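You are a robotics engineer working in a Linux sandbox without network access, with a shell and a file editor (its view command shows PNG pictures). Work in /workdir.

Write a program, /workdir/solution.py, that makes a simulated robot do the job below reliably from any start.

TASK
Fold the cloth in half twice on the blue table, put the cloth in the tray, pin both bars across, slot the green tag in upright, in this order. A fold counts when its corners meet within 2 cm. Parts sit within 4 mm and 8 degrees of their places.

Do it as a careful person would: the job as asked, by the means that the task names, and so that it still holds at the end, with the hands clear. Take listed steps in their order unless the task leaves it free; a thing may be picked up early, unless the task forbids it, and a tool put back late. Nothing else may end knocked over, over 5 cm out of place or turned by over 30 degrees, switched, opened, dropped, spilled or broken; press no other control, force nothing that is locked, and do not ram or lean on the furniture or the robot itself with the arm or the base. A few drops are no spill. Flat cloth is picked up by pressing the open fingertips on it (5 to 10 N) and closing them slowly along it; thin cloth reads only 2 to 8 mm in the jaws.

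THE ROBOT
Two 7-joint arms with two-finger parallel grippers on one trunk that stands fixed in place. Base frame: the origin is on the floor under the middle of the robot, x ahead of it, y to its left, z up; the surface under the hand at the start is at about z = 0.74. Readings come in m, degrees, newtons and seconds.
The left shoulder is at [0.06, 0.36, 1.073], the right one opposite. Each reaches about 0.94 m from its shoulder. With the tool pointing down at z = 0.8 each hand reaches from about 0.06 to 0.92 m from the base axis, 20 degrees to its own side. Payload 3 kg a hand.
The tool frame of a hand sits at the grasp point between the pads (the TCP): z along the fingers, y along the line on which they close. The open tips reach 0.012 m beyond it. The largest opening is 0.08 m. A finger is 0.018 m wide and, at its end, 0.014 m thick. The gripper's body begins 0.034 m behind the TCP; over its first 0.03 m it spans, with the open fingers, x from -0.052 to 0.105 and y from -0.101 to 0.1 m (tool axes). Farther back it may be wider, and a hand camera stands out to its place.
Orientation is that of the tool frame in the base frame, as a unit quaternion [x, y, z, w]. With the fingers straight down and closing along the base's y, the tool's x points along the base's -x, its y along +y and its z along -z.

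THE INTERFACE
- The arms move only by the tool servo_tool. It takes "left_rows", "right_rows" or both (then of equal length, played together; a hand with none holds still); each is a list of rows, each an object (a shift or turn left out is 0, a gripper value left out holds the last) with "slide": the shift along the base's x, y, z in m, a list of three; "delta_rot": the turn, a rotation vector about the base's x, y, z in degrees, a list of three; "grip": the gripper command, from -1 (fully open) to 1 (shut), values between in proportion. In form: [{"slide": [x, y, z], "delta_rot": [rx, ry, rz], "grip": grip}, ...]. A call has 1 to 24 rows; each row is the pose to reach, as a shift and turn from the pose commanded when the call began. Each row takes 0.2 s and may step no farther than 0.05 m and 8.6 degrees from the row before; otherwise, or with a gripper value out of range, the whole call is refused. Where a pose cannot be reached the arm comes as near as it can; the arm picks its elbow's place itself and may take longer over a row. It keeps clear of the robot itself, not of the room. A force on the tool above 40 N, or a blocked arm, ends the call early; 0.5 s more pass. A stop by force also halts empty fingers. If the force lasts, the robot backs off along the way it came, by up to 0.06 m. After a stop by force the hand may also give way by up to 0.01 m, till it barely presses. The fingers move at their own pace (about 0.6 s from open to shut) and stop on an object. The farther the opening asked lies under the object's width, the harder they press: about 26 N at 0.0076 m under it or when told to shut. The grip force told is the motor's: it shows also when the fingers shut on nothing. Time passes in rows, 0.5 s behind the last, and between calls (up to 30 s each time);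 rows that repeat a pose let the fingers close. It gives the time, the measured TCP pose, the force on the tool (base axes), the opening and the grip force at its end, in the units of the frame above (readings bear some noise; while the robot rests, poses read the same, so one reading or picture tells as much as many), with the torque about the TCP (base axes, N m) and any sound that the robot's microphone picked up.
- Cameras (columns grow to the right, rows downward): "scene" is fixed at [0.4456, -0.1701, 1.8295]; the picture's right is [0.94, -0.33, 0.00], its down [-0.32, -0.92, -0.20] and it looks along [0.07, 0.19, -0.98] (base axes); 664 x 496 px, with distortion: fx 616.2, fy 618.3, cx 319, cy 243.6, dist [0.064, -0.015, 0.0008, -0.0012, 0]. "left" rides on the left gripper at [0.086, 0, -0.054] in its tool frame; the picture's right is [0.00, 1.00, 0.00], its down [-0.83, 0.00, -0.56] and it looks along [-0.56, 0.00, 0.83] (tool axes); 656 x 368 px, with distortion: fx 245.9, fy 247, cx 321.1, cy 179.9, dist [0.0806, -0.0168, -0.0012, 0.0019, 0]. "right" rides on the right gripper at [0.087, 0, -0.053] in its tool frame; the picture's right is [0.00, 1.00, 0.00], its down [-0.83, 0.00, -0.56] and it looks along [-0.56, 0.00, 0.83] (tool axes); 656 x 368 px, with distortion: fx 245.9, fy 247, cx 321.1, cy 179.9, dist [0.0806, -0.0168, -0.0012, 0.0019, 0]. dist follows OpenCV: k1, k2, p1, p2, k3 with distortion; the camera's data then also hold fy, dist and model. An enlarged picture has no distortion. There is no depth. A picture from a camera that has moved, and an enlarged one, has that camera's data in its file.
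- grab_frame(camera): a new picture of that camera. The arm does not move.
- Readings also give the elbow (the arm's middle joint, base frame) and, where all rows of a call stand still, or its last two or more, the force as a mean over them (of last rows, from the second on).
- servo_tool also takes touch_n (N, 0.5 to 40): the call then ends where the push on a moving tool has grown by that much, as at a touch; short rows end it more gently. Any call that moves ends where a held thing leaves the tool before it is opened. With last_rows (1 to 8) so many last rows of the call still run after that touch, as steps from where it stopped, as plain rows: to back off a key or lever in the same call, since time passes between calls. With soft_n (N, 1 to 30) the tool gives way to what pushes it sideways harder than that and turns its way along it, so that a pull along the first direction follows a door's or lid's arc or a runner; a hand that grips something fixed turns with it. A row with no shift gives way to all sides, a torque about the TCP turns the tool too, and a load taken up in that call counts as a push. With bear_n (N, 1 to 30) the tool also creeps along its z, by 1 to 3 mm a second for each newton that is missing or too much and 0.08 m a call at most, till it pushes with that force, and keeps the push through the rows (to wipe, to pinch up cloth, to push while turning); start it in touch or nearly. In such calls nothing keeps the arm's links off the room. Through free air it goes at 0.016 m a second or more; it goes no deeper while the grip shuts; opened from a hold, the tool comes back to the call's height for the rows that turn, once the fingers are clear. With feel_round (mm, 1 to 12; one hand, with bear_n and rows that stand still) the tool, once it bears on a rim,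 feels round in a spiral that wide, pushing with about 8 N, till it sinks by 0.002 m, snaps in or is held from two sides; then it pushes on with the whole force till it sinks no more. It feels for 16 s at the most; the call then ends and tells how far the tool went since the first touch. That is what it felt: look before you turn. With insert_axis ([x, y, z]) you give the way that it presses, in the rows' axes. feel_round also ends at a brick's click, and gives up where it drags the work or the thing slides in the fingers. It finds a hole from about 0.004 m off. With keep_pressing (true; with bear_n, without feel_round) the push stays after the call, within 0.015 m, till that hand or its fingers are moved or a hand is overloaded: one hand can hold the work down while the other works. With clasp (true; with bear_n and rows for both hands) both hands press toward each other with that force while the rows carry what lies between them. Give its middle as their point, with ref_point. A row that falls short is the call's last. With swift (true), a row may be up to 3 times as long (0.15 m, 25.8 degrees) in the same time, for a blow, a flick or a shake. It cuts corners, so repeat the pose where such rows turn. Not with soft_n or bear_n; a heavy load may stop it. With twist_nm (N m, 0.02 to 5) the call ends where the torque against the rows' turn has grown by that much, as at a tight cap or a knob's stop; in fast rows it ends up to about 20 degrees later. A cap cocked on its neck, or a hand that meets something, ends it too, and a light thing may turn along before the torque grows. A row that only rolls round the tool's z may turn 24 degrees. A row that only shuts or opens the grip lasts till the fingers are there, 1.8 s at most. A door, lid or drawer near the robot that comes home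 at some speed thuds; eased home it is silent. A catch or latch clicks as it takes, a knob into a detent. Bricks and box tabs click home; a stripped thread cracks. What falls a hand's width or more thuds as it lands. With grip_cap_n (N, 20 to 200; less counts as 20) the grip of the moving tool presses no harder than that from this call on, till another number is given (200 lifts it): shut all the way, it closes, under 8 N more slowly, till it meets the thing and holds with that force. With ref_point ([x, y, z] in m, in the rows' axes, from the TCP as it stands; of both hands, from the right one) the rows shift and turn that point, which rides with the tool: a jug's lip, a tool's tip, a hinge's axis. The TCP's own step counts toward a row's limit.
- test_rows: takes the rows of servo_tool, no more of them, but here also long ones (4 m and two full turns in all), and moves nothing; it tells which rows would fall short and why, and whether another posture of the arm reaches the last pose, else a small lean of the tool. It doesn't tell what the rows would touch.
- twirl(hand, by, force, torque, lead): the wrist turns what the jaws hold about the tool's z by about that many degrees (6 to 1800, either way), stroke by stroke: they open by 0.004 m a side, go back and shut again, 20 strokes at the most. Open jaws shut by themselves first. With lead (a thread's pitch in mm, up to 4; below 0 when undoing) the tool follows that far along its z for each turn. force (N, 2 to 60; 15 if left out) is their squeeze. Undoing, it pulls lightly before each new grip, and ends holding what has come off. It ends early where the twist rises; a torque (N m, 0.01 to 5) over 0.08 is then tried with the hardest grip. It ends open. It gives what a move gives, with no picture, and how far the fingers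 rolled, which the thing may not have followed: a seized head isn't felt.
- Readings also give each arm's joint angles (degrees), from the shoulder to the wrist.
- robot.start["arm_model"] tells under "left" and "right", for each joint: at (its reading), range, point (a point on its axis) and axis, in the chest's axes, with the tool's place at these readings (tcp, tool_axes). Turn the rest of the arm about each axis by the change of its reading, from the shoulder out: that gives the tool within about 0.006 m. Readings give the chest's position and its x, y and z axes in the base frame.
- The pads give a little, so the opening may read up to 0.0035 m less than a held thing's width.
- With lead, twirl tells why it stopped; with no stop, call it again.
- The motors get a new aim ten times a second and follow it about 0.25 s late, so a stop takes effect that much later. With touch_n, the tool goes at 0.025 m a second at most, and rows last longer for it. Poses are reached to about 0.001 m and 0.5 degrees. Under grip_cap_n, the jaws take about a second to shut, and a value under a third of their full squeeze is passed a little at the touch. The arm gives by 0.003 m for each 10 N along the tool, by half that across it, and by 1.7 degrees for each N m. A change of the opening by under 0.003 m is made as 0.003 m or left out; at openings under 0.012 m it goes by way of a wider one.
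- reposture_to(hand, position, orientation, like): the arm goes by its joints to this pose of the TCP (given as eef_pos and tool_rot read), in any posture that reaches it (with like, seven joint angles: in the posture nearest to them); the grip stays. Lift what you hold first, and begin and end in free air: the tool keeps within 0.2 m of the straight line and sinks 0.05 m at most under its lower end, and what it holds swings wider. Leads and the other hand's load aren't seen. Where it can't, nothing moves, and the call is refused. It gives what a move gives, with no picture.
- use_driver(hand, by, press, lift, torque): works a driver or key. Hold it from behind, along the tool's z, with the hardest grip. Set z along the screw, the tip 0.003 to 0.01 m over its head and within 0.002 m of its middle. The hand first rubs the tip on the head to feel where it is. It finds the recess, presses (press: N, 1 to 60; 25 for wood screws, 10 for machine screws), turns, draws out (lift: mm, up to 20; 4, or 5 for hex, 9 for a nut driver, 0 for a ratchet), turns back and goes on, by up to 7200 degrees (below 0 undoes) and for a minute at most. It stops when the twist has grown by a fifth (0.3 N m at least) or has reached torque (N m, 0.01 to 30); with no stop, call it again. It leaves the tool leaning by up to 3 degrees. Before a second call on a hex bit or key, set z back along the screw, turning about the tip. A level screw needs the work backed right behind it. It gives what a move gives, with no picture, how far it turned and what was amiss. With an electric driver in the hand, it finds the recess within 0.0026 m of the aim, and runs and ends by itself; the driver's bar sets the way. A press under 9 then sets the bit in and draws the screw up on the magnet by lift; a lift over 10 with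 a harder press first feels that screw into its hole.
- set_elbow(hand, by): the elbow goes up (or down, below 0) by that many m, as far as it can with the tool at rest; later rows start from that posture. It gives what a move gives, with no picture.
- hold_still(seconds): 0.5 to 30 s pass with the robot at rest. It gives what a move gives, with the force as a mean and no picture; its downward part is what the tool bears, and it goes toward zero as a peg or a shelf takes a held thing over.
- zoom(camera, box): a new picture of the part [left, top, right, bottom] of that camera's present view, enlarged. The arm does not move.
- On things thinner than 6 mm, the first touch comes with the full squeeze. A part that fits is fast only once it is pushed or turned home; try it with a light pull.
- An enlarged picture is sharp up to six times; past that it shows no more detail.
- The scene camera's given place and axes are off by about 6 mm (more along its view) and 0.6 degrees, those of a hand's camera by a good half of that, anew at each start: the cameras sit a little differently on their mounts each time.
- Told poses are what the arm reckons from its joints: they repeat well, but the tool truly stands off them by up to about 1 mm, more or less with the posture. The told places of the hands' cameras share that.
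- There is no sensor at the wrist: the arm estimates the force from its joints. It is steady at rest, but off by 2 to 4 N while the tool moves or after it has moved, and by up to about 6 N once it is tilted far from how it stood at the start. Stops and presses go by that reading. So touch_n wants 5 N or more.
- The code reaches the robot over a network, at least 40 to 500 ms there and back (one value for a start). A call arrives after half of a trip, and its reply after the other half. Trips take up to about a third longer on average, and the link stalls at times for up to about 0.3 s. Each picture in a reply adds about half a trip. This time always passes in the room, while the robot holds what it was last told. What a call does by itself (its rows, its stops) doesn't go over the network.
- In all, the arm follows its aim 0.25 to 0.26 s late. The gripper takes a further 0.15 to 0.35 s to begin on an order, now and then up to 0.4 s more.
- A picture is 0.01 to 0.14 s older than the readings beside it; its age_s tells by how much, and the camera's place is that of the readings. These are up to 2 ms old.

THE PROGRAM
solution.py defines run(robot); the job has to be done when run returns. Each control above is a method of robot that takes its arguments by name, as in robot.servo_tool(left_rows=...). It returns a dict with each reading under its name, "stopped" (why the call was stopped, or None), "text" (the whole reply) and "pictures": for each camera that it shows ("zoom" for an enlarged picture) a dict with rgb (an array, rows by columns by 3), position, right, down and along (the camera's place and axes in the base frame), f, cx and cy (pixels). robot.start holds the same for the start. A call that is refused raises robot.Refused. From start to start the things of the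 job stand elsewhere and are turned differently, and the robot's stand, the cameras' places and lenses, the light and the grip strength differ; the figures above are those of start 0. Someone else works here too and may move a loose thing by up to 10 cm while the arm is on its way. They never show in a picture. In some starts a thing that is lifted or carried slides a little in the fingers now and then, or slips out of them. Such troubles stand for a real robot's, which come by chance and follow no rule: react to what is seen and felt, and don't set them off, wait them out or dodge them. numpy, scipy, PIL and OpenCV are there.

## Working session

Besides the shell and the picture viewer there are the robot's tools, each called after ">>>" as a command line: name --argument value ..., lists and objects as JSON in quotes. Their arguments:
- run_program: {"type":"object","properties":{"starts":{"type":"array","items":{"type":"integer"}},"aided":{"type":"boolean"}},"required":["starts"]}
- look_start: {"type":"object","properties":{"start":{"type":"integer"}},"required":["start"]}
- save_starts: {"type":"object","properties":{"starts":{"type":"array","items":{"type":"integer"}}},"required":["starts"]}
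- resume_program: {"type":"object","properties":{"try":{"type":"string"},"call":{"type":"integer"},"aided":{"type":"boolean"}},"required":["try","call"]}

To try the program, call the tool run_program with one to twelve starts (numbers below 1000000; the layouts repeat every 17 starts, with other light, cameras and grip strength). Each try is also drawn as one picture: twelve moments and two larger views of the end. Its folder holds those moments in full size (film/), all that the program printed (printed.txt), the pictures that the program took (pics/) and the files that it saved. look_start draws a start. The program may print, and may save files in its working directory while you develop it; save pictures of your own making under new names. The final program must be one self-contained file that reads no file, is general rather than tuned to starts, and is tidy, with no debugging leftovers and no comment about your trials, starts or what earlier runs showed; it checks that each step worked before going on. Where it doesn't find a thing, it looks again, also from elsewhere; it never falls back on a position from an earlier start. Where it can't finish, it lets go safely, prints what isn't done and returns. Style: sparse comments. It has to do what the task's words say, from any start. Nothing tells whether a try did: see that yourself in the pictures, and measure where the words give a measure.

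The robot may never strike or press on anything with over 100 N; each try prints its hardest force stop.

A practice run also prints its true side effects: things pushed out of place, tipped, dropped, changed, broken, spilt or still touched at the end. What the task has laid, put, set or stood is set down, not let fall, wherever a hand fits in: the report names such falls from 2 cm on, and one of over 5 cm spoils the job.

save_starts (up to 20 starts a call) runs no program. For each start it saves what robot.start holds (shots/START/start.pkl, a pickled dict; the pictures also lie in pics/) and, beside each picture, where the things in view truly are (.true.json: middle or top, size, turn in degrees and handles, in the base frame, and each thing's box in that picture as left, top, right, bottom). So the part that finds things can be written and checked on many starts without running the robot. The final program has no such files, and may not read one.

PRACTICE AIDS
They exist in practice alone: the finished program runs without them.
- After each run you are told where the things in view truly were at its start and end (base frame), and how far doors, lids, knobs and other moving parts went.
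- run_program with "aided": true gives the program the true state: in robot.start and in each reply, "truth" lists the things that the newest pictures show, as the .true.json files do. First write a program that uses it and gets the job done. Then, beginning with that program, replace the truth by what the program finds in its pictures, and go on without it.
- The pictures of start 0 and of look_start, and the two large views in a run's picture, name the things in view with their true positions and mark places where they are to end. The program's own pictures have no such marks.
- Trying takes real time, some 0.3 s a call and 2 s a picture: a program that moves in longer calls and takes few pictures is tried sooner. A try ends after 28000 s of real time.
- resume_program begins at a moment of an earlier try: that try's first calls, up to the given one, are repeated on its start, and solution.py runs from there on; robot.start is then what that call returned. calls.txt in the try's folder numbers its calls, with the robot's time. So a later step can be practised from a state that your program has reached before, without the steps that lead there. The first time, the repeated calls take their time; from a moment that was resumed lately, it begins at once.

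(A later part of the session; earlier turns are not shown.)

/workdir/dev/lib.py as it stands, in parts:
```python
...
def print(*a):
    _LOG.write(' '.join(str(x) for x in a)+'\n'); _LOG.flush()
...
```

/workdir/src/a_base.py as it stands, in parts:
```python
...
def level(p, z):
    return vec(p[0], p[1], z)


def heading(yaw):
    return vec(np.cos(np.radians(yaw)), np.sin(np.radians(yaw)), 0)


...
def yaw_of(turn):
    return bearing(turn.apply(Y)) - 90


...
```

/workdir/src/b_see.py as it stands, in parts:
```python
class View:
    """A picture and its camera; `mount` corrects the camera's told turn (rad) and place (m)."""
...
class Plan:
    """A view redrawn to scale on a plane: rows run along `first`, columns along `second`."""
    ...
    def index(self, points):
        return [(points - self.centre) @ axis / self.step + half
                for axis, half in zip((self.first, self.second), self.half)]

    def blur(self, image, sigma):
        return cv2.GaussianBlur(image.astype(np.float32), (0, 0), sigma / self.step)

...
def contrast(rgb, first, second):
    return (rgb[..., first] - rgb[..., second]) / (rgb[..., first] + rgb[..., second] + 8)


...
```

View /workdir/view/a.png

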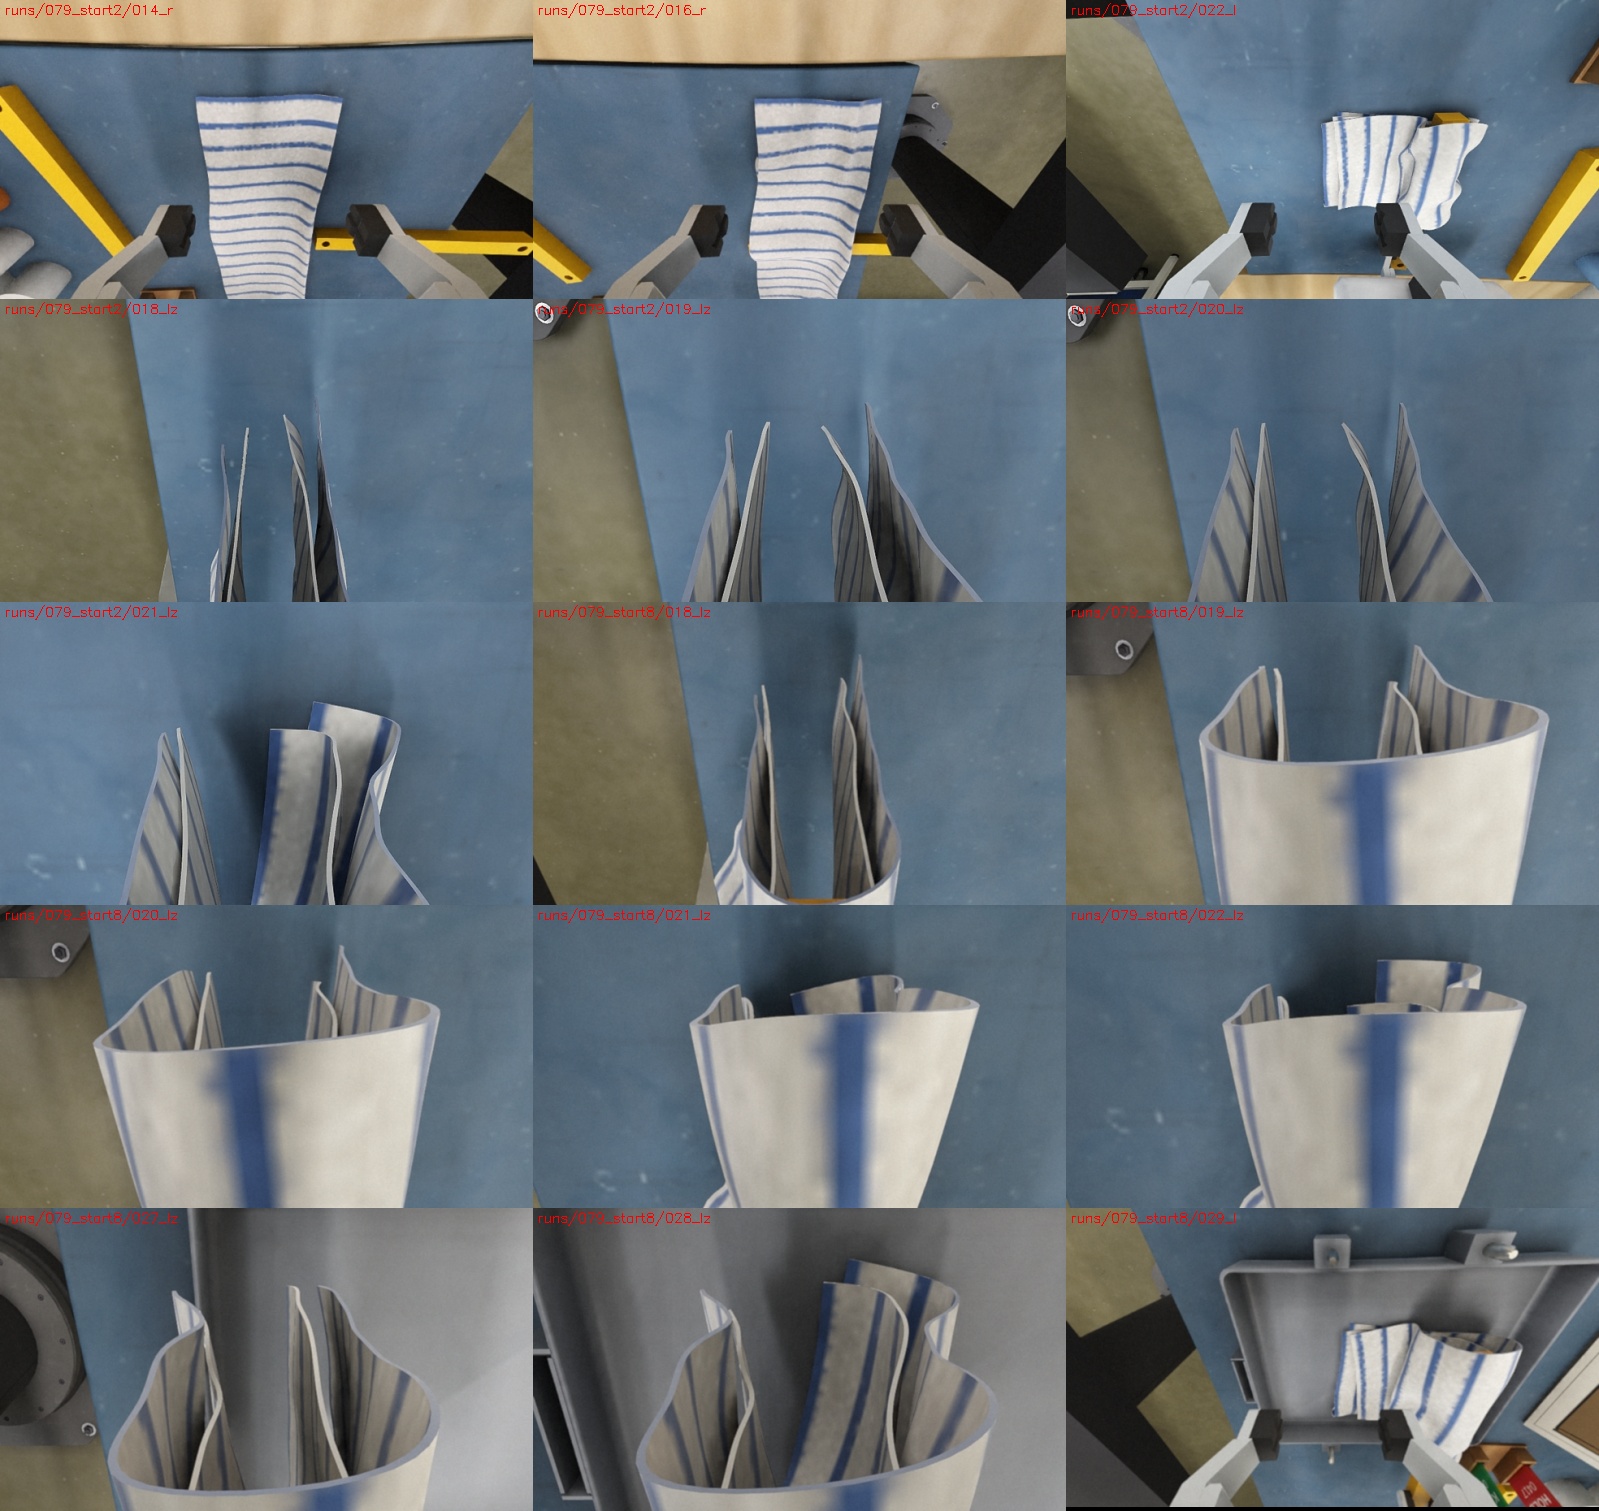

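```bash
cd /workdir; cat > t_lib.py <<'E'
import os,pickle,sys,glob
src="".join(open('/workdir/src/'+f).read() for f in ('a_base.py','b_see.py','c_find.py'))
def note(*a): pass
exec(src)
np.set_printoptions(precision=1,suppress=True,linewidth=200)
def load(f,jaws=None):
    p=pickle.load(open(f[:-4]+'.pkl','rb')); p['rgb']=cv2.imread(f[:-4]+'.png')[:,:,::-1]
    v=View(p,np.zeros(6) if p['mount'] is None else p['mount'],np.inf if jaws is None else jaws); v.p=p
    v.k=next((np.array(t['own_corners'])[[3,0,1,2]] for t in p['truth'] if t['name']=='cloth'),None); return v
def tile(ims,cols,out='/workdir/view/a.png'):
    ims=[np.clip(i if i.ndim==3 else np.dstack([i]*3),0,255).astype(np.uint8) for i in ims]
    while len(ims)%cols: ims.append(ims[0]*0)
    cv2.imwrite(out,np.vstack([np.hstack(ims[r:r+cols]) for r in range(0,len(ims),cols)])[:,:,::-1])
E
cat > t_tip.py <<'E'
exec(open('t_lib.py').read())
ims=[]
for f in ['079_start2/018','079_start2/019','079_start2/021','079_start2/024','079_start2/025','079_start8/018','079_start8/022','079_start8/028']:
    v=load('runs/'+f+'_lz.png'); r,q=v.p['poses']['right']; along=heading(yaw_of(q)); c=level(r+0.195*along,v.k[2,2])
    pl=Plan(v,c,(0.04,0.05),0.0004,-along); rgb=pl.rgb.copy()
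    for k in v.k:
        ray=k-v.eye; h=v.eye+ray*(c[2]-v.eye[2])/ray[2]; i,j=pl.index(h); cv2.circle(rgb,(int(j),int(i)),6,(255,0,0),1)
    b=pl.blur(pl.rgb,0.0004)
    ims+=[rgb,128+600*(contrast(b,2,0)-0.1),128+1200*(contrast(b,2,1)-0.05)]
    print(f,v.rgb.shape,v.p['f'])
tile(ims,6)
E
python t_tip.py
```

```text
079_start2/018 (373, 656, 3) 663.6
079_start2/019 (373, 656, 3) 684.5
079_start2/021 (373, 656, 3) 684.5
079_start2/024 (373, 656, 3) 663.6
079_start2/025 (373, 656, 3) 684.5
079_start8/018 (373, 656, 3) 663.6
079_start8/022 (373, 656, 3) 684.5
079_start8/028 (373, 656, 3) 684.5
```

View /workdir/view/a.png

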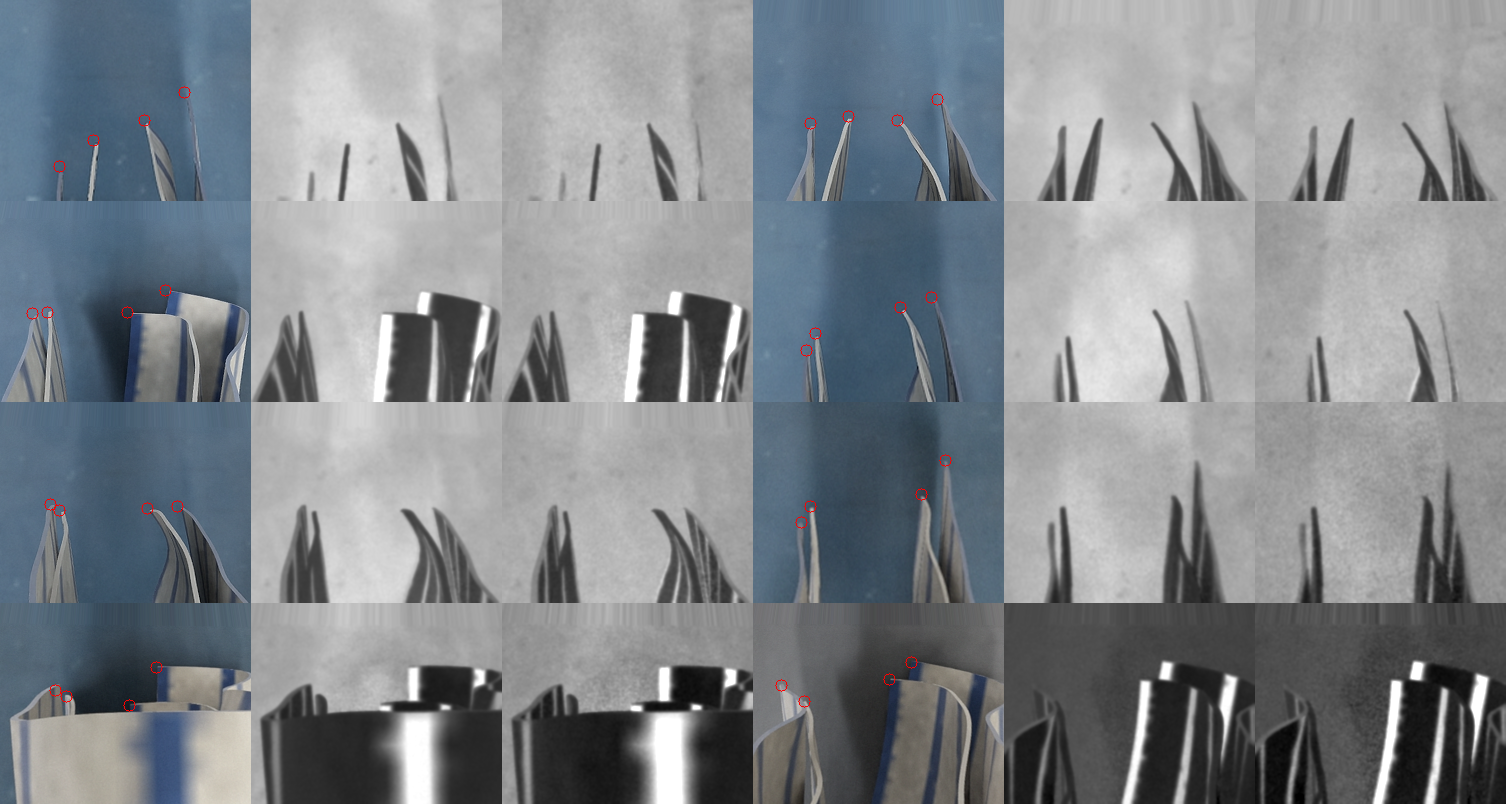

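```bash
cd /workdir; ls; wc -l src/*; cat mk.sh; cat dev/r2.py; cat src/a_base.py src/b_see.py
```

```text
__pycache__
ck
crop.py
dev
geo.py
last.sh
lg.sh
mk.sh
mont.py
pics
res.sh
runs
shots
solution.py
src
src_bak1
src_bak2
start0
t_c.py
t_cal.py
t_lib.py
t_s.py
t_tab.py
t_tip.py
t_tray.py
t_v.py
view
  133 src/a_base.py
  131 src/b_see.py
  139 src/c_find.py
  131 src/d_arms.py
   77 src/dbg.py
  474 src/e_job.py
 1085 total
#!/bin/bash
# dev build: mk.sh extra files
cd /workdir; cat src/a_base.py src/dbg.py src/b_see.py src/c_find.py src/d_arms.py src/e_job.py "$@" > solution.py; python -m py_compile solution.py


def run(robot):
    robot = Counted(robot); job = Job(robot); arms = job.arms
    A = lambda n, *h: (n, lambda: job.attempt(getattr(job, n), *h))
    P = lambda n: (n, getattr(job, n))
    try:
        steps(robot, job, [P("prepare"), A("fold_lengthwise", *HANDS), P("hang_on_rod"), P("fold_crosswise"), P("take_up_again"), P("put_in_tray"), ("pin_bars", lambda: 0)])
    except Exception:
        import traceback; note("CRASH", traceback.format_exc()[-500:])
"""Fold a cloth twice, lay it in the tray, pin both bars across it and slot the green tag in.

The second fold is made over one of the bars, which then carries the cloth to the tray.
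"""
import re
from contextlib import suppress
from itertools import permutations

import cv2
import numpy as np
from scipy.ndimage import map_coordinates
from scipy.optimize import least_squares
from scipy.spatial.transform import Rotation

X, Y, Z = np.eye(3)
HANDS = ("left", "right")
SIDE = {"left": 1, "right": -1}
SHOULDER = {"left": np.array([0.06, 0.36, 1.073]), "right": np.array([0.06, -0.36, 1.073])}
CAMERA = np.array([0.086, 0, -0.054])
FINGER_ROW = 228
STRETCH = 0.70

TABLE = 0.74
CLOTH = (0.26, 0.36)
BAR = (0.25, 0.022)
BAR_HEIGHT = 0.016
HOLE = 0.113
BAR_GRIP = TABLE + 0.0145
BAR_PITCH = -6
ROD_GRIP = 0.085
ROD_LEAD = 0.015
SPAN = 0.16
EDGE = 0.205
LEGS = 0.33
TRAY = (0.257, 0.207)
RIM = TABLE + 0.035
PINS = (-0.05, 0.05)
POCKET = -0.135
TAG = (0.05, 0.07)
TAG_TOP = TABLE + 0.075
TAG_GRIP = TAG_TOP - 0.012


class GiveUp(Exception):
    """The job cannot be finished."""


class Mishap(Exception):
    """A move did not go as planned; the step may be tried again."""


def vec(*values):
    return np.array(values, float)


def unit(v):
    return v / np.linalg.norm(v)


def level(p, z):
    return vec(p[0], p[1], z)


def heading(yaw):
    return vec(np.cos(np.radians(yaw)), np.sin(np.radians(yaw)), 0)


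def bearing(v):
    return float(np.degrees(np.arctan2(v[1], v[0])))


def wrap(angle, period=360):
    return (angle + period / 2) % period - period / 2


def spin(axis, angle):
    return Rotation.from_rotvec(axis * angle, degrees=True)


def facing(yaw, pitch=0.0):
    """Fingers down and closing across `yaw`; the camera rides behind, and rises with `pitch`."""
    return spin(Z, yaw) * spin(Y, pitch + 180)


def yaw_of(turn):
    return bearing(turn.apply(Y)) - 90


def opposed(hand, course, pitch):
    """The turn with which the hands face each other, the right one looking along `course`."""
    return facing(course - 180 * (hand == "left"), pitch)


def walk(offsets, step):
    """Evenly spaced points along a chain of offsets from the origin."""
    chain = np.array([np.zeros(3), *offsets])
    way = np.r_[0, np.cumsum(np.linalg.norm(np.diff(chain, axis=0), axis=1))]
    marks = np.linspace(0, way[-1], int(np.ceil(way[-1] / step)) + 1)[1:]
    return np.transpose([np.interp(marks, way, part) for part in chain.T])


def opening(width):
    return float(np.clip(1 - width / 0.04, -1, 1))


def outside(a, b, size):
    """Signed distance from the outline of a centred rectangle."""
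    return np.maximum(np.abs(a) - size[0] / 2, np.abs(b) - size[1] / 2)


def gap_to(points, thing, size):
    """Signed distance from the outline of a thing, given as (middle, heading)."""
    offset = points - thing[0]
    return outside(offset @ heading(thing[1]), offset @ heading(thing[1] + 90), size)


def stretch(hand, position, turn):
    """How far the wrist is from the shoulder in this pose."""
    along = turn.apply(Z)
    offset = position - 0.207 * along - SHOULDER[hand]
    return float(np.hypot(offset @ along, np.linalg.norm(np.cross(offset, along)) - 0.088))


def leaning(hand, position, turn, pivot, axis=None, most=40):
    """The pose, swung about the pivot no further than it takes to bring it within reach."""
    outward = np.cross(level(pivot - SHOULDER[hand], 0), Z)
    axis = unit(outward) if axis is None else axis * np.sign(axis @ outward)
    for angle in range(most + 1):
        swing = spin(axis, angle)
        pose = pivot + swing.apply(position - pivot), swing * turn
        if stretch(hand, *pose) <= STRETCH:
            break
    return pose


class View:
    """A picture and its camera; `mount` corrects the camera's told turn (rad) and place (m)."""

    def __init__(self, picture, mount=np.zeros(6), jaws=np.inf):
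        self.picture, self.rgb, self.jaws = picture, picture["rgb"].astype(np.float32), jaws
        self.remount(mount)

    def remount(self, mount):
        told = np.array([self.picture[k] for k in ("right", "down", "along")], float)
        self.axes = Rotation.from_rotvec(mount[:3]).as_matrix() @ told
        self.eye = np.array(self.picture["position"], float) + mount[3:] @ told

    def project(self, points):
        c = self.picture
        k1, k2, p1, p2, k3 = c.get("dist", np.zeros(5))
        q = (points - self.eye) @ self.axes.T
        x, y = np.clip(np.moveaxis(q[..., :2] / np.maximum(q[..., 2:], 1e-6), -1, 0), -1.6, 1.6)
        r = x * x + y * y
        gain = 1 + r * (k1 + r * (k2 + r * k3))
        return (c["cx"] + c["f"] * (x * gain + 2 * p1 * x * y + p2 * (r + 2 * x * x)),
                c["cy"] + c.get("fy", c["f"]) * (y * gain + 2 * p2 * x * y + p1 * (r + 2 * y * y)))

    def shows(self, points):
        u, v = self.project(points)
        clear = (v < FINGER_ROW) | (np.abs(u - self.picture["cx"]) < 1170 * (self.jaws - 0.02))
        return clear & (u > 1) & (v > 1) & (u < self.rgb.shape[1] - 2) & (v < self.rgb.shape[0] - 2)


class Plan:
    """A view redrawn to scale on a plane: rows run along `first`, columns along `second`."""

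    def __init__(self, view, centre, reach, step, first=X, second=None):
        self.centre, self.step, self.first = centre, step, first
        self.second = np.cross(Z, first) if second is None else second
        self.half = np.round(np.array(reach) / step).astype(int)
        self.points = self.at(*np.indices(2 * self.half + 1))
        u, v = (a.astype(np.float32) for a in view.project(self.points))
        self.rgb = np.maximum(cv2.remap(view.rgb, u, v, cv2.INTER_CUBIC, borderMode=cv2.BORDER_REPLICATE), 1)
        self.seen = view.shows(self.points)

    def at(self, row, column):
        return self.centre + self.step * (np.multiply.outer(row - self.half[0], self.first)
                                          + np.multiply.outer(column - self.half[1], self.second))

    def index(self, points):
        return [(points - self.centre) @ axis / self.step + half
                for axis, half in zip((self.first, self.second), self.half)]

    def blur(self, image, sigma):
        return cv2.GaussianBlur(image.astype(np.float32), (0, 0), sigma / self.step)

    def match(self, image, shape, reach, turns):
        """The best place and turn of a template shape(along, across), and its score."""
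        span = np.arange(-int(reach / self.step), int(reach / self.step) + 1) * self.step
        a, b = np.meshgrid(span, span, indexing="ij")
        image = (image * self.seen).astype(np.float32)
        best = None
        for turn in turns:
            c, s, _ = heading(turn)
            kernel = shape(c * a + s * b, c * b - s * a).astype(np.float32)
            score = cv2.filter2D(image, -1, kernel / np.abs(kernel).sum(), borderType=cv2.BORDER_CONSTANT)
            if best is None or score.max() > best[2]:
                best = (self.at(*np.unravel_index(score.argmax(), score.shape)),
                        bearing(self.first) + turn, float(score.max()))
        return best


def ramp(x, low, high):
    return np.clip((x - low) / (high - low), 0, 1)


def contrast(rgb, first, second):
    return (rgb[..., first] - rgb[..., second]) / (rgb[..., first] + rgb[..., second] + 8)


def blueness(rgb):
    return ramp(contrast(rgb, 2, 0), -0.02, 0.06) * ramp(rgb[..., 2], 45, 70)


def yellowness(rgb):
    return ramp(contrast(rgb, 1, 2), 0.2, 0.32) * (np.abs(contrast(rgb, 0, 1) - 0.07) < 0.12)


def greenness(rgb):
    return ramp(np.minimum(contrast(rgb, 1, 0), contrast(rgb, 1, 2)), 0.05, 0.15)


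def table_colour(plan):
    blue = plan.seen & (contrast(plan.rgb, 2, 0) > 0.07)
    return np.median(plan.rgb[blue if blue.any() else ...].reshape(-1, 3), axis=0)


def edge_shape(size, width):
    def shape(a, b):
        d = outside(a, b, size) / width
        return -d * np.exp(-d * d)
    return shape


def find_mount(views, middle, yaw):
    """The camera correction under which all views of the flat cloth agree, if there is one."""
    def mismatch(mount):
        samples = []
        for view, plan, layer, (eye, axes) in zip(views, plans, layers, told):
            view.remount(mount)
            rays = (points - view.eye) @ view.axes.T @ axes
            hits = eye + rays * (middle[2] - eye[2]) / rays[:, 2:]
            samples.append(map_coordinates(layer, plan.index(hits), order=1, mode="nearest"))
        return np.concatenate([(samples[i] - samples[j])[shown[i] & shown[j]]
                               for i in range(len(views)) for j in range(i)])

    middle, half = level(middle, TABLE + 0.002), np.array(CLOTH) / 2
    told = [(view.eye, view.axes) for view in views]
    plans = [Plan(view, middle, half + 0.05, 0.001, heading(yaw)) for view in views]
    lights = [np.log(plan.rgb[..., 0] + plan.rgb[..., 2] + 10) for plan in plans]
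    grid = (slice(35, -35, 3),) * 2
    points = plans[0].points[grid].reshape(-1, 3)
    shown = [(plan.blur(plan.seen, 0.008) > 0.97)[grid].ravel() for plan in plans]
    usual = np.repeat([0.006, 0.003], 3)
    for mount in np.r_[np.zeros((1, 6)), 2 * np.diag(usual), -2 * np.diag(usual)]:
        for sigma, doubt in ((0.006, 4), (0.002, 1)):
            layers = [plan.blur(light, sigma) - plan.blur(light, 2.5 * sigma) for plan, light in zip(plans, lights)]
            layers = [layer / layer[grid].ravel()[seen].std() for layer, seen in zip(layers, shown)]
            mount = least_squares(lambda m: np.r_[mismatch(m), doubt * m / usual], mount, x_scale=usual,
                                  loss="soft_l1", f_scale=0.5, max_nfev=12).x
        if np.std(mismatch(mount)) < 0.45:
            note("mismatch", np.std(mismatch(mount)))  # dbg
            return mount
    return None
```

```bash
cd /workdir; cat src/d_arms.py src/dbg.py
```

```text
class Arms:
    """Moves and cameras, in poses of the base frame."""

    def __init__(self, robot):
        self.robot, self.reading = robot, robot.start
        self.aim = {hand: self.pose(hand) for hand in HANDS}
        self.mount = {hand: np.zeros(6) for hand in HANDS}

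    def pose(self, hand):
        return vec(*self.reading[hand + "_eef_pos"]), Rotation.from_quat(self.reading[hand + "_tool_rot"])

    def width(self, hand):
        return self.reading[hand + "_grip_width"]

    def play(self, paths, **options):
        """Runs rows of (position, turn, width or None); True if a touch ended them."""
        first, alarms = 0, 0
        while first < len(next(iter(paths.values()))):
            rows = {hand: path[first:first + 24] for hand, path in paths.items()}
            orders = {hand + "_rows": [self.row(hand, *row) for row in rows[hand]] for hand in rows}
            self.reading = self.robot.servo_tool(**orders, **options)
            stop = self.reading["stopped"] or ("out of reach" if "out of reach" in self.reading["text"] else "")
            for hand in rows:
                self.aim[hand] = self.pose(hand) if stop or "bear_n" in options else rows[hand][-1][:2]
            moved(self, rows, stop)  # dbg
            # Cloth that shifts in the jaws is reported as lost, though they still read its thickness.
            alarm = re.search(r"row (\d+) \((\w+) hand\): the held thing left", stop)
            if alarm and self.width(alarm[2]) > 0.001 and alarms < 4:
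                first, alarms = first + int(alarm[1]) - 1, alarms + 1
            elif "as much as was asked" in stop:
                return True
            elif stop:
                raise Mishap(stop)
            else:
                first += 24
        return False

    def row(self, hand, position, turn, width):
        start, start_turn = self.aim[hand]
        row = {"slide": (position - start).tolist(),
               "delta_rot": (turn * start_turn.inv()).as_rotvec(degrees=True).tolist()}
        return row if width is None else dict(row, grip=opening(width))

    def move(self, goals, step=0.04, width=None, rest=0, **options):
        """Takes hands straight to their (position, turn), never twisting a wrist the short way past its stop."""
        legs, count = {}, 1
        for hand, (position, turn) in goals.items():
            start, start_turn = self.aim[hand]
            centre = -90 if hand == "left" else 70
            yaws = [centre + wrap(yaw_of(t) - centre) for t in (start_turn, turn)]
            tilt = spin(Z, -yaws[0]) * start_turn
            change = (spin(Z, -yaws[1]) * turn * tilt.inv()).as_rotvec(degrees=True)
            legs[hand] = (start, position - start, yaws[0], yaws[1] - yaws[0], tilt, change)
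            count = max(count, np.linalg.norm(position - start) / step,
                        (abs(yaws[1] - yaws[0]) + np.linalg.norm(change)) / 8)
        shares = list(np.linspace(0, 1, int(np.ceil(count)) + 1)[1:]) + [1] * rest
        return self.play({hand: [(start + t * way, spin(Z, yaw + t * twist) * spin(change, t) * tilt, width)
                                 for t in shares]
                          for hand, (start, way, yaw, twist, tilt, change) in legs.items()}, **options)

    def go(self, hand, position, turn=None, **options):
        return self.move({hand: (position, self.aim[hand][1] if turn is None else turn)}, **options)

    def shift(self, hands, way, **options):
        return self.move({hand: (self.aim[hand][0] + way, self.aim[hand][1]) for hand in hands}, **options)

    def trace(self, hands, offsets, step=0.012):
        """Shifts hands at an even pace through a chain of offsets from where they are."""
        self.play({hand: [(self.aim[hand][0] + point, self.aim[hand][1], None) for point in walk(offsets, step)]
                   for hand in hands})

    def between(self):
        return (self.aim["left"][0] + self.aim["right"][0]) / 2

    def swing(self, hands, start, goal, angle, step=0.02, pace=4):
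        """Gently carries a point of what the hands hold from start to goal, turning it about the upright."""
        count = int(np.pi / 2 * max(np.linalg.norm(goal - start) / step, abs(angle) / pace, 2))
        paths = {hand: [] for hand in hands}
        for t in [*(0.5 - 0.5 * np.cos(np.linspace(0, np.pi, count + 2)[1:])), 1, 1]:
            for hand in hands:
                position, turn = self.aim[hand]
                point = start + t * (goal - start) + spin(Z, t * angle).apply(position - start)
                paths[hand].append((*leaning(hand, point, spin(Z, t * angle) * turn, point), None))
        self.play(paths)

    def grip(self, hands, widths, **options):
        self.play({hand: [(*self.aim[hand], width) for width in widths] for hand in hands}, **options)

    def rise(self, hand, height):
        position, turn = self.aim[hand]
        if position[2] < height - 0.005:
            self.go(hand, level(position, height), step=0.025)

    def let_go(self, *hands):
        for hand in hands:
            with suppress(Mishap):
                self.grip([hand], [min(self.width(hand) + 0.012, 0.08) if self.width(hand) > 0.015 else 0.034])
            with suppress(Mishap):
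                self.rise(hand, 0.88)

    def home(self, *hands):
        for hand in hands:
            self.rise(hand, 0.92)
        self.move({hand: (vec(0.42, SHOULDER[hand][1] * 1.4, 1.05), facing(0)) for hand in hands}, width=0.08)

    def view(self, camera, fingers=True):
        reply = self.robot.grab_frame(camera=camera)
        picture = reply["pictures"][camera]
        saw(self, camera, reply)  # dbg
        if camera == "scene":
            return View(picture)
        return View(picture, self.mount[camera], self.width(camera) if fingers else np.inf)

    def zoom(self, hand, box):
        reply = self.robot.zoom(camera=hand, box=box)
        saw(self, hand, reply, "z")  # dbg
        return View(reply["pictures"]["zoom"], self.mount[hand])

    def raise_elbow(self, hand):
        self.reading = self.robot.set_elbow(hand=hand, by=0.3)
        moved(self, [hand], "elbow")  # dbg

    def look(self, hand, target, yaw, pitch, distance, **options):
        """A view of the target by the hand's camera, which faces along `yaw`."""
        turn, slant = facing(yaw, pitch), np.radians(25 - pitch)
        eye = target + distance * (Z * np.cos(slant) - heading(yaw) * np.sin(slant))
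        self.rise(hand, 0.88)
        self.go(hand, *leaning(hand, eye - turn.apply(CAMERA), turn, target), rest=1, **options)
        return self.view(hand)


import pickle
np.set_printoptions(precision=2, suppress=True, linewidth=200)
_LOG = open("log.txt", "w")
_S = dict(n=0, truth=[], t=0)
def note(*a):
    _LOG.write("%6.1f " % _S["t"] + " ".join(str(x) for x in a) + "\n"); _LOG.flush()
def moved(arms, rows, stop):
    _S["t"] = arms.reading["time_s"]; _S["truth"] = arms.reading.get("truth") or []
    note("  mv", " | ".join("%s %s w%.1f F%s J%s" % (h[0], (arms.pose(h)[0] * 1000).round(1), arms.width(h) * 1000, np.round(arms.reading[h + "_wrist_force"]).astype(int), np.round(arms.reading[h + "_joint angles"]).astype(int)) for h in rows), ("STOP " + stop[:80]) if stop else "")
    if stop == "out of reach": note("STOP", [l for l in arms.reading["text"].split("\n") if "reach" in l], [arms.reading[h + "_joint angles"] for h in rows])
def saw(arms, camera, reply, name=""):
    _S["n"] += 1; _S["truth"] = reply.get("truth") or []
    pic = reply["pictures"].get("zoom") or reply["pictures"][camera]
    base = "%03d_%s%s" % (_S["n"], camera[0], name); note("  pic", base)
    cv2.imwrite(base + ".png", pic["rgb"][:, :, ::-1])
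    pickle.dump(dict(pic, rgb=None, truth=_S["truth"], mount=arms.mount.get(camera), poses={h: arms.pose(h) for h in HANDS}, widths={h: arms.width(h) for h in HANDS}), open(base + ".pkl", "wb"))
def truths(name): return [t for t in _S["truth"] if t["name"] == name]
def check(job, what, *a):
    mm = lambda p, q: ((np.array(p) - q)[:2] * 1000).round(1)
    if what in ("survey", "tray") and job.tray:
        for t in truths("tray"):
            if "top" in t: note("ERR tray", mm(job.tray[0], t["top"]), round(job.tray[1] - t["yaw"] - 90, 2))
    if what in ("survey", "tag") and job.tag:
        for t in truths("green tag"): note("ERR tag", mm(job.tag[0], t["centre"]), round(wrap(job.tag[1] - t["yaw"], 180), 1))
    if what == "survey":
        note("survey", job.corner, job.cloth, job.tray, job.tag, job.bars)
        for t in truths("blue table"): note("ERR corner", job.corner is not None and mm(job.corner, vec(*t["top"]) - vec(0.299, 0.665, 0)))
    if what == "bar":
        for t in truths("keeper bar"):
            if np.linalg.norm(mm(a[0], t["centre"])) < 30: note("ERR bar", mm(a[0], t["centre"]), round(wrap(a[1] - t["yaw"], 180), 1))
    if what == "held":
        p, q = job.arms.pose(a[0]); yaw = bearing(q.apply(Y)) - 90
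        for t in truths("keeper bar") + truths("green tag"):
            d = spin(Z, -yaw).apply(vec(*t["centre"]) - p)
            if abs(d[1]) < 0.02 and np.linalg.norm(d) < 0.13: note("HELD", t["name"], (d * 1000).round(1), "yaw", round(wrap(t["yaw"] - yaw, 180), 1), "tilt", t["tilt"], t["foot_top_z"])
    if what == "ends":
        for t in truths("cloth"):
            k = np.array(t["own_corners"]); k = k[np.argsort(-k[:, 1])]
            note("ERR ends", [None if a[0][h] is None else mm(a[0][h], q.mean(0)) for h, q in zip(HANDS, (k[:2], k[2:]))])
def corners(job):
    for cam in (None, "left", "right", "scene"):
        if cam: job.arms.view(cam)
        for t in truths("cloth"): return np.array(t["own_corners"]), t
def strip(job, name):
    if "truth" not in job.arms.reading: return
    k, t = corners(job)
    note("REL %6s" % name, "L", ((k[0] - k[3]) * 1000).round(), "R", ((k[1] - k[2]) * 1000).round(), "from rod", job.rod and ((k.mean(0) - job.rod[0]) * 1000).round(), "top", t["top_z"])
def flat(job, name):
    if "truth" not in job.arms.reading: return
    k, t = corners(job); l, r = job.arms.pose("left")[0], job.arms.pose("right")[0]; f = lambda a: ((a) * 1000).round().astype(int)
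    note("FLAT %6s" % name, "L in/out", f(level(k[0] - l, k[0][2] - TABLE)), f(level(k[3] - l, k[3][2] - TABLE)), "R", f(level(k[1] - r, k[1][2] - TABLE)), f(level(k[2] - r, k[2][2] - TABLE)), "h", f(l[2] - TABLE))
def say(job, name):
    if "truth" not in job.arms.reading: return
    k, t = corners(job); k = k[[3, 0, 1, 2]]; r, q = job.arms.pose("right"); u = heading(yaw_of(q)); v = np.cross(u, Z)
    gap = max(np.linalg.norm(k[i] - k[j]) for i in range(4) for j in range(i)) * 1000
    f = lambda a: " ".join("%4.0f" % (x * 1000) for x in a)
    note("REL %-7s" % name, "x", f((k - r) @ v), "| u", f((k - r) @ u), "| L", f(r[2] - k[:, 2]), "| GAP %.0f" % gap, "top", t["top_z"], "p%d" % _S["n"])
class Counted:
    def __init__(s, robot): s.r = robot; s.n = 0; s.start = robot.start; s.Refused = robot.Refused; s.last = robot.start
    def __getattr__(s, name):
        def call(**k):
            s.n += 1; s.last = getattr(s.r, name)(**k); return s.last
        return call
def ckey(r): return "/workdir/ck/%.1f_%.4f_%.4f.pkl" % (r["time_s"], r["left_eef_pos"][0], r["right_eef_pos"][1])
def steps(robot, job, plan):
    import glob
    first = 0
    if robot.start["time_s"] > 0:
        name, state, arms = pickle.load(open(min(glob.glob(ckey(robot.start).split("_")[0] + "_*"), key=lambda f: np.abs(np.array(f[:-4].split("_")[1:], float) - np.array(ckey(robot.start)[:-4].split("_")[1:], float)).sum()), "rb")); first = [p[0] for p in plan].index(name)
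        job.__dict__.update(state); job.arms.__dict__.update(arms); note("RESUMED", name)
    for name, step in plan[first:]:
        if robot.n:
            job.arms.reading = robot.hold_still(seconds=0.5)
            pickle.dump((name, {k: v for k, v in job.__dict__.items() if k != "arms"}, {k: v for k, v in job.arms.__dict__.items() if k not in ("robot", "reading")}), open(ckey(robot.last), "wb"))
        note("STEP", name, "call", robot.n); step()
```

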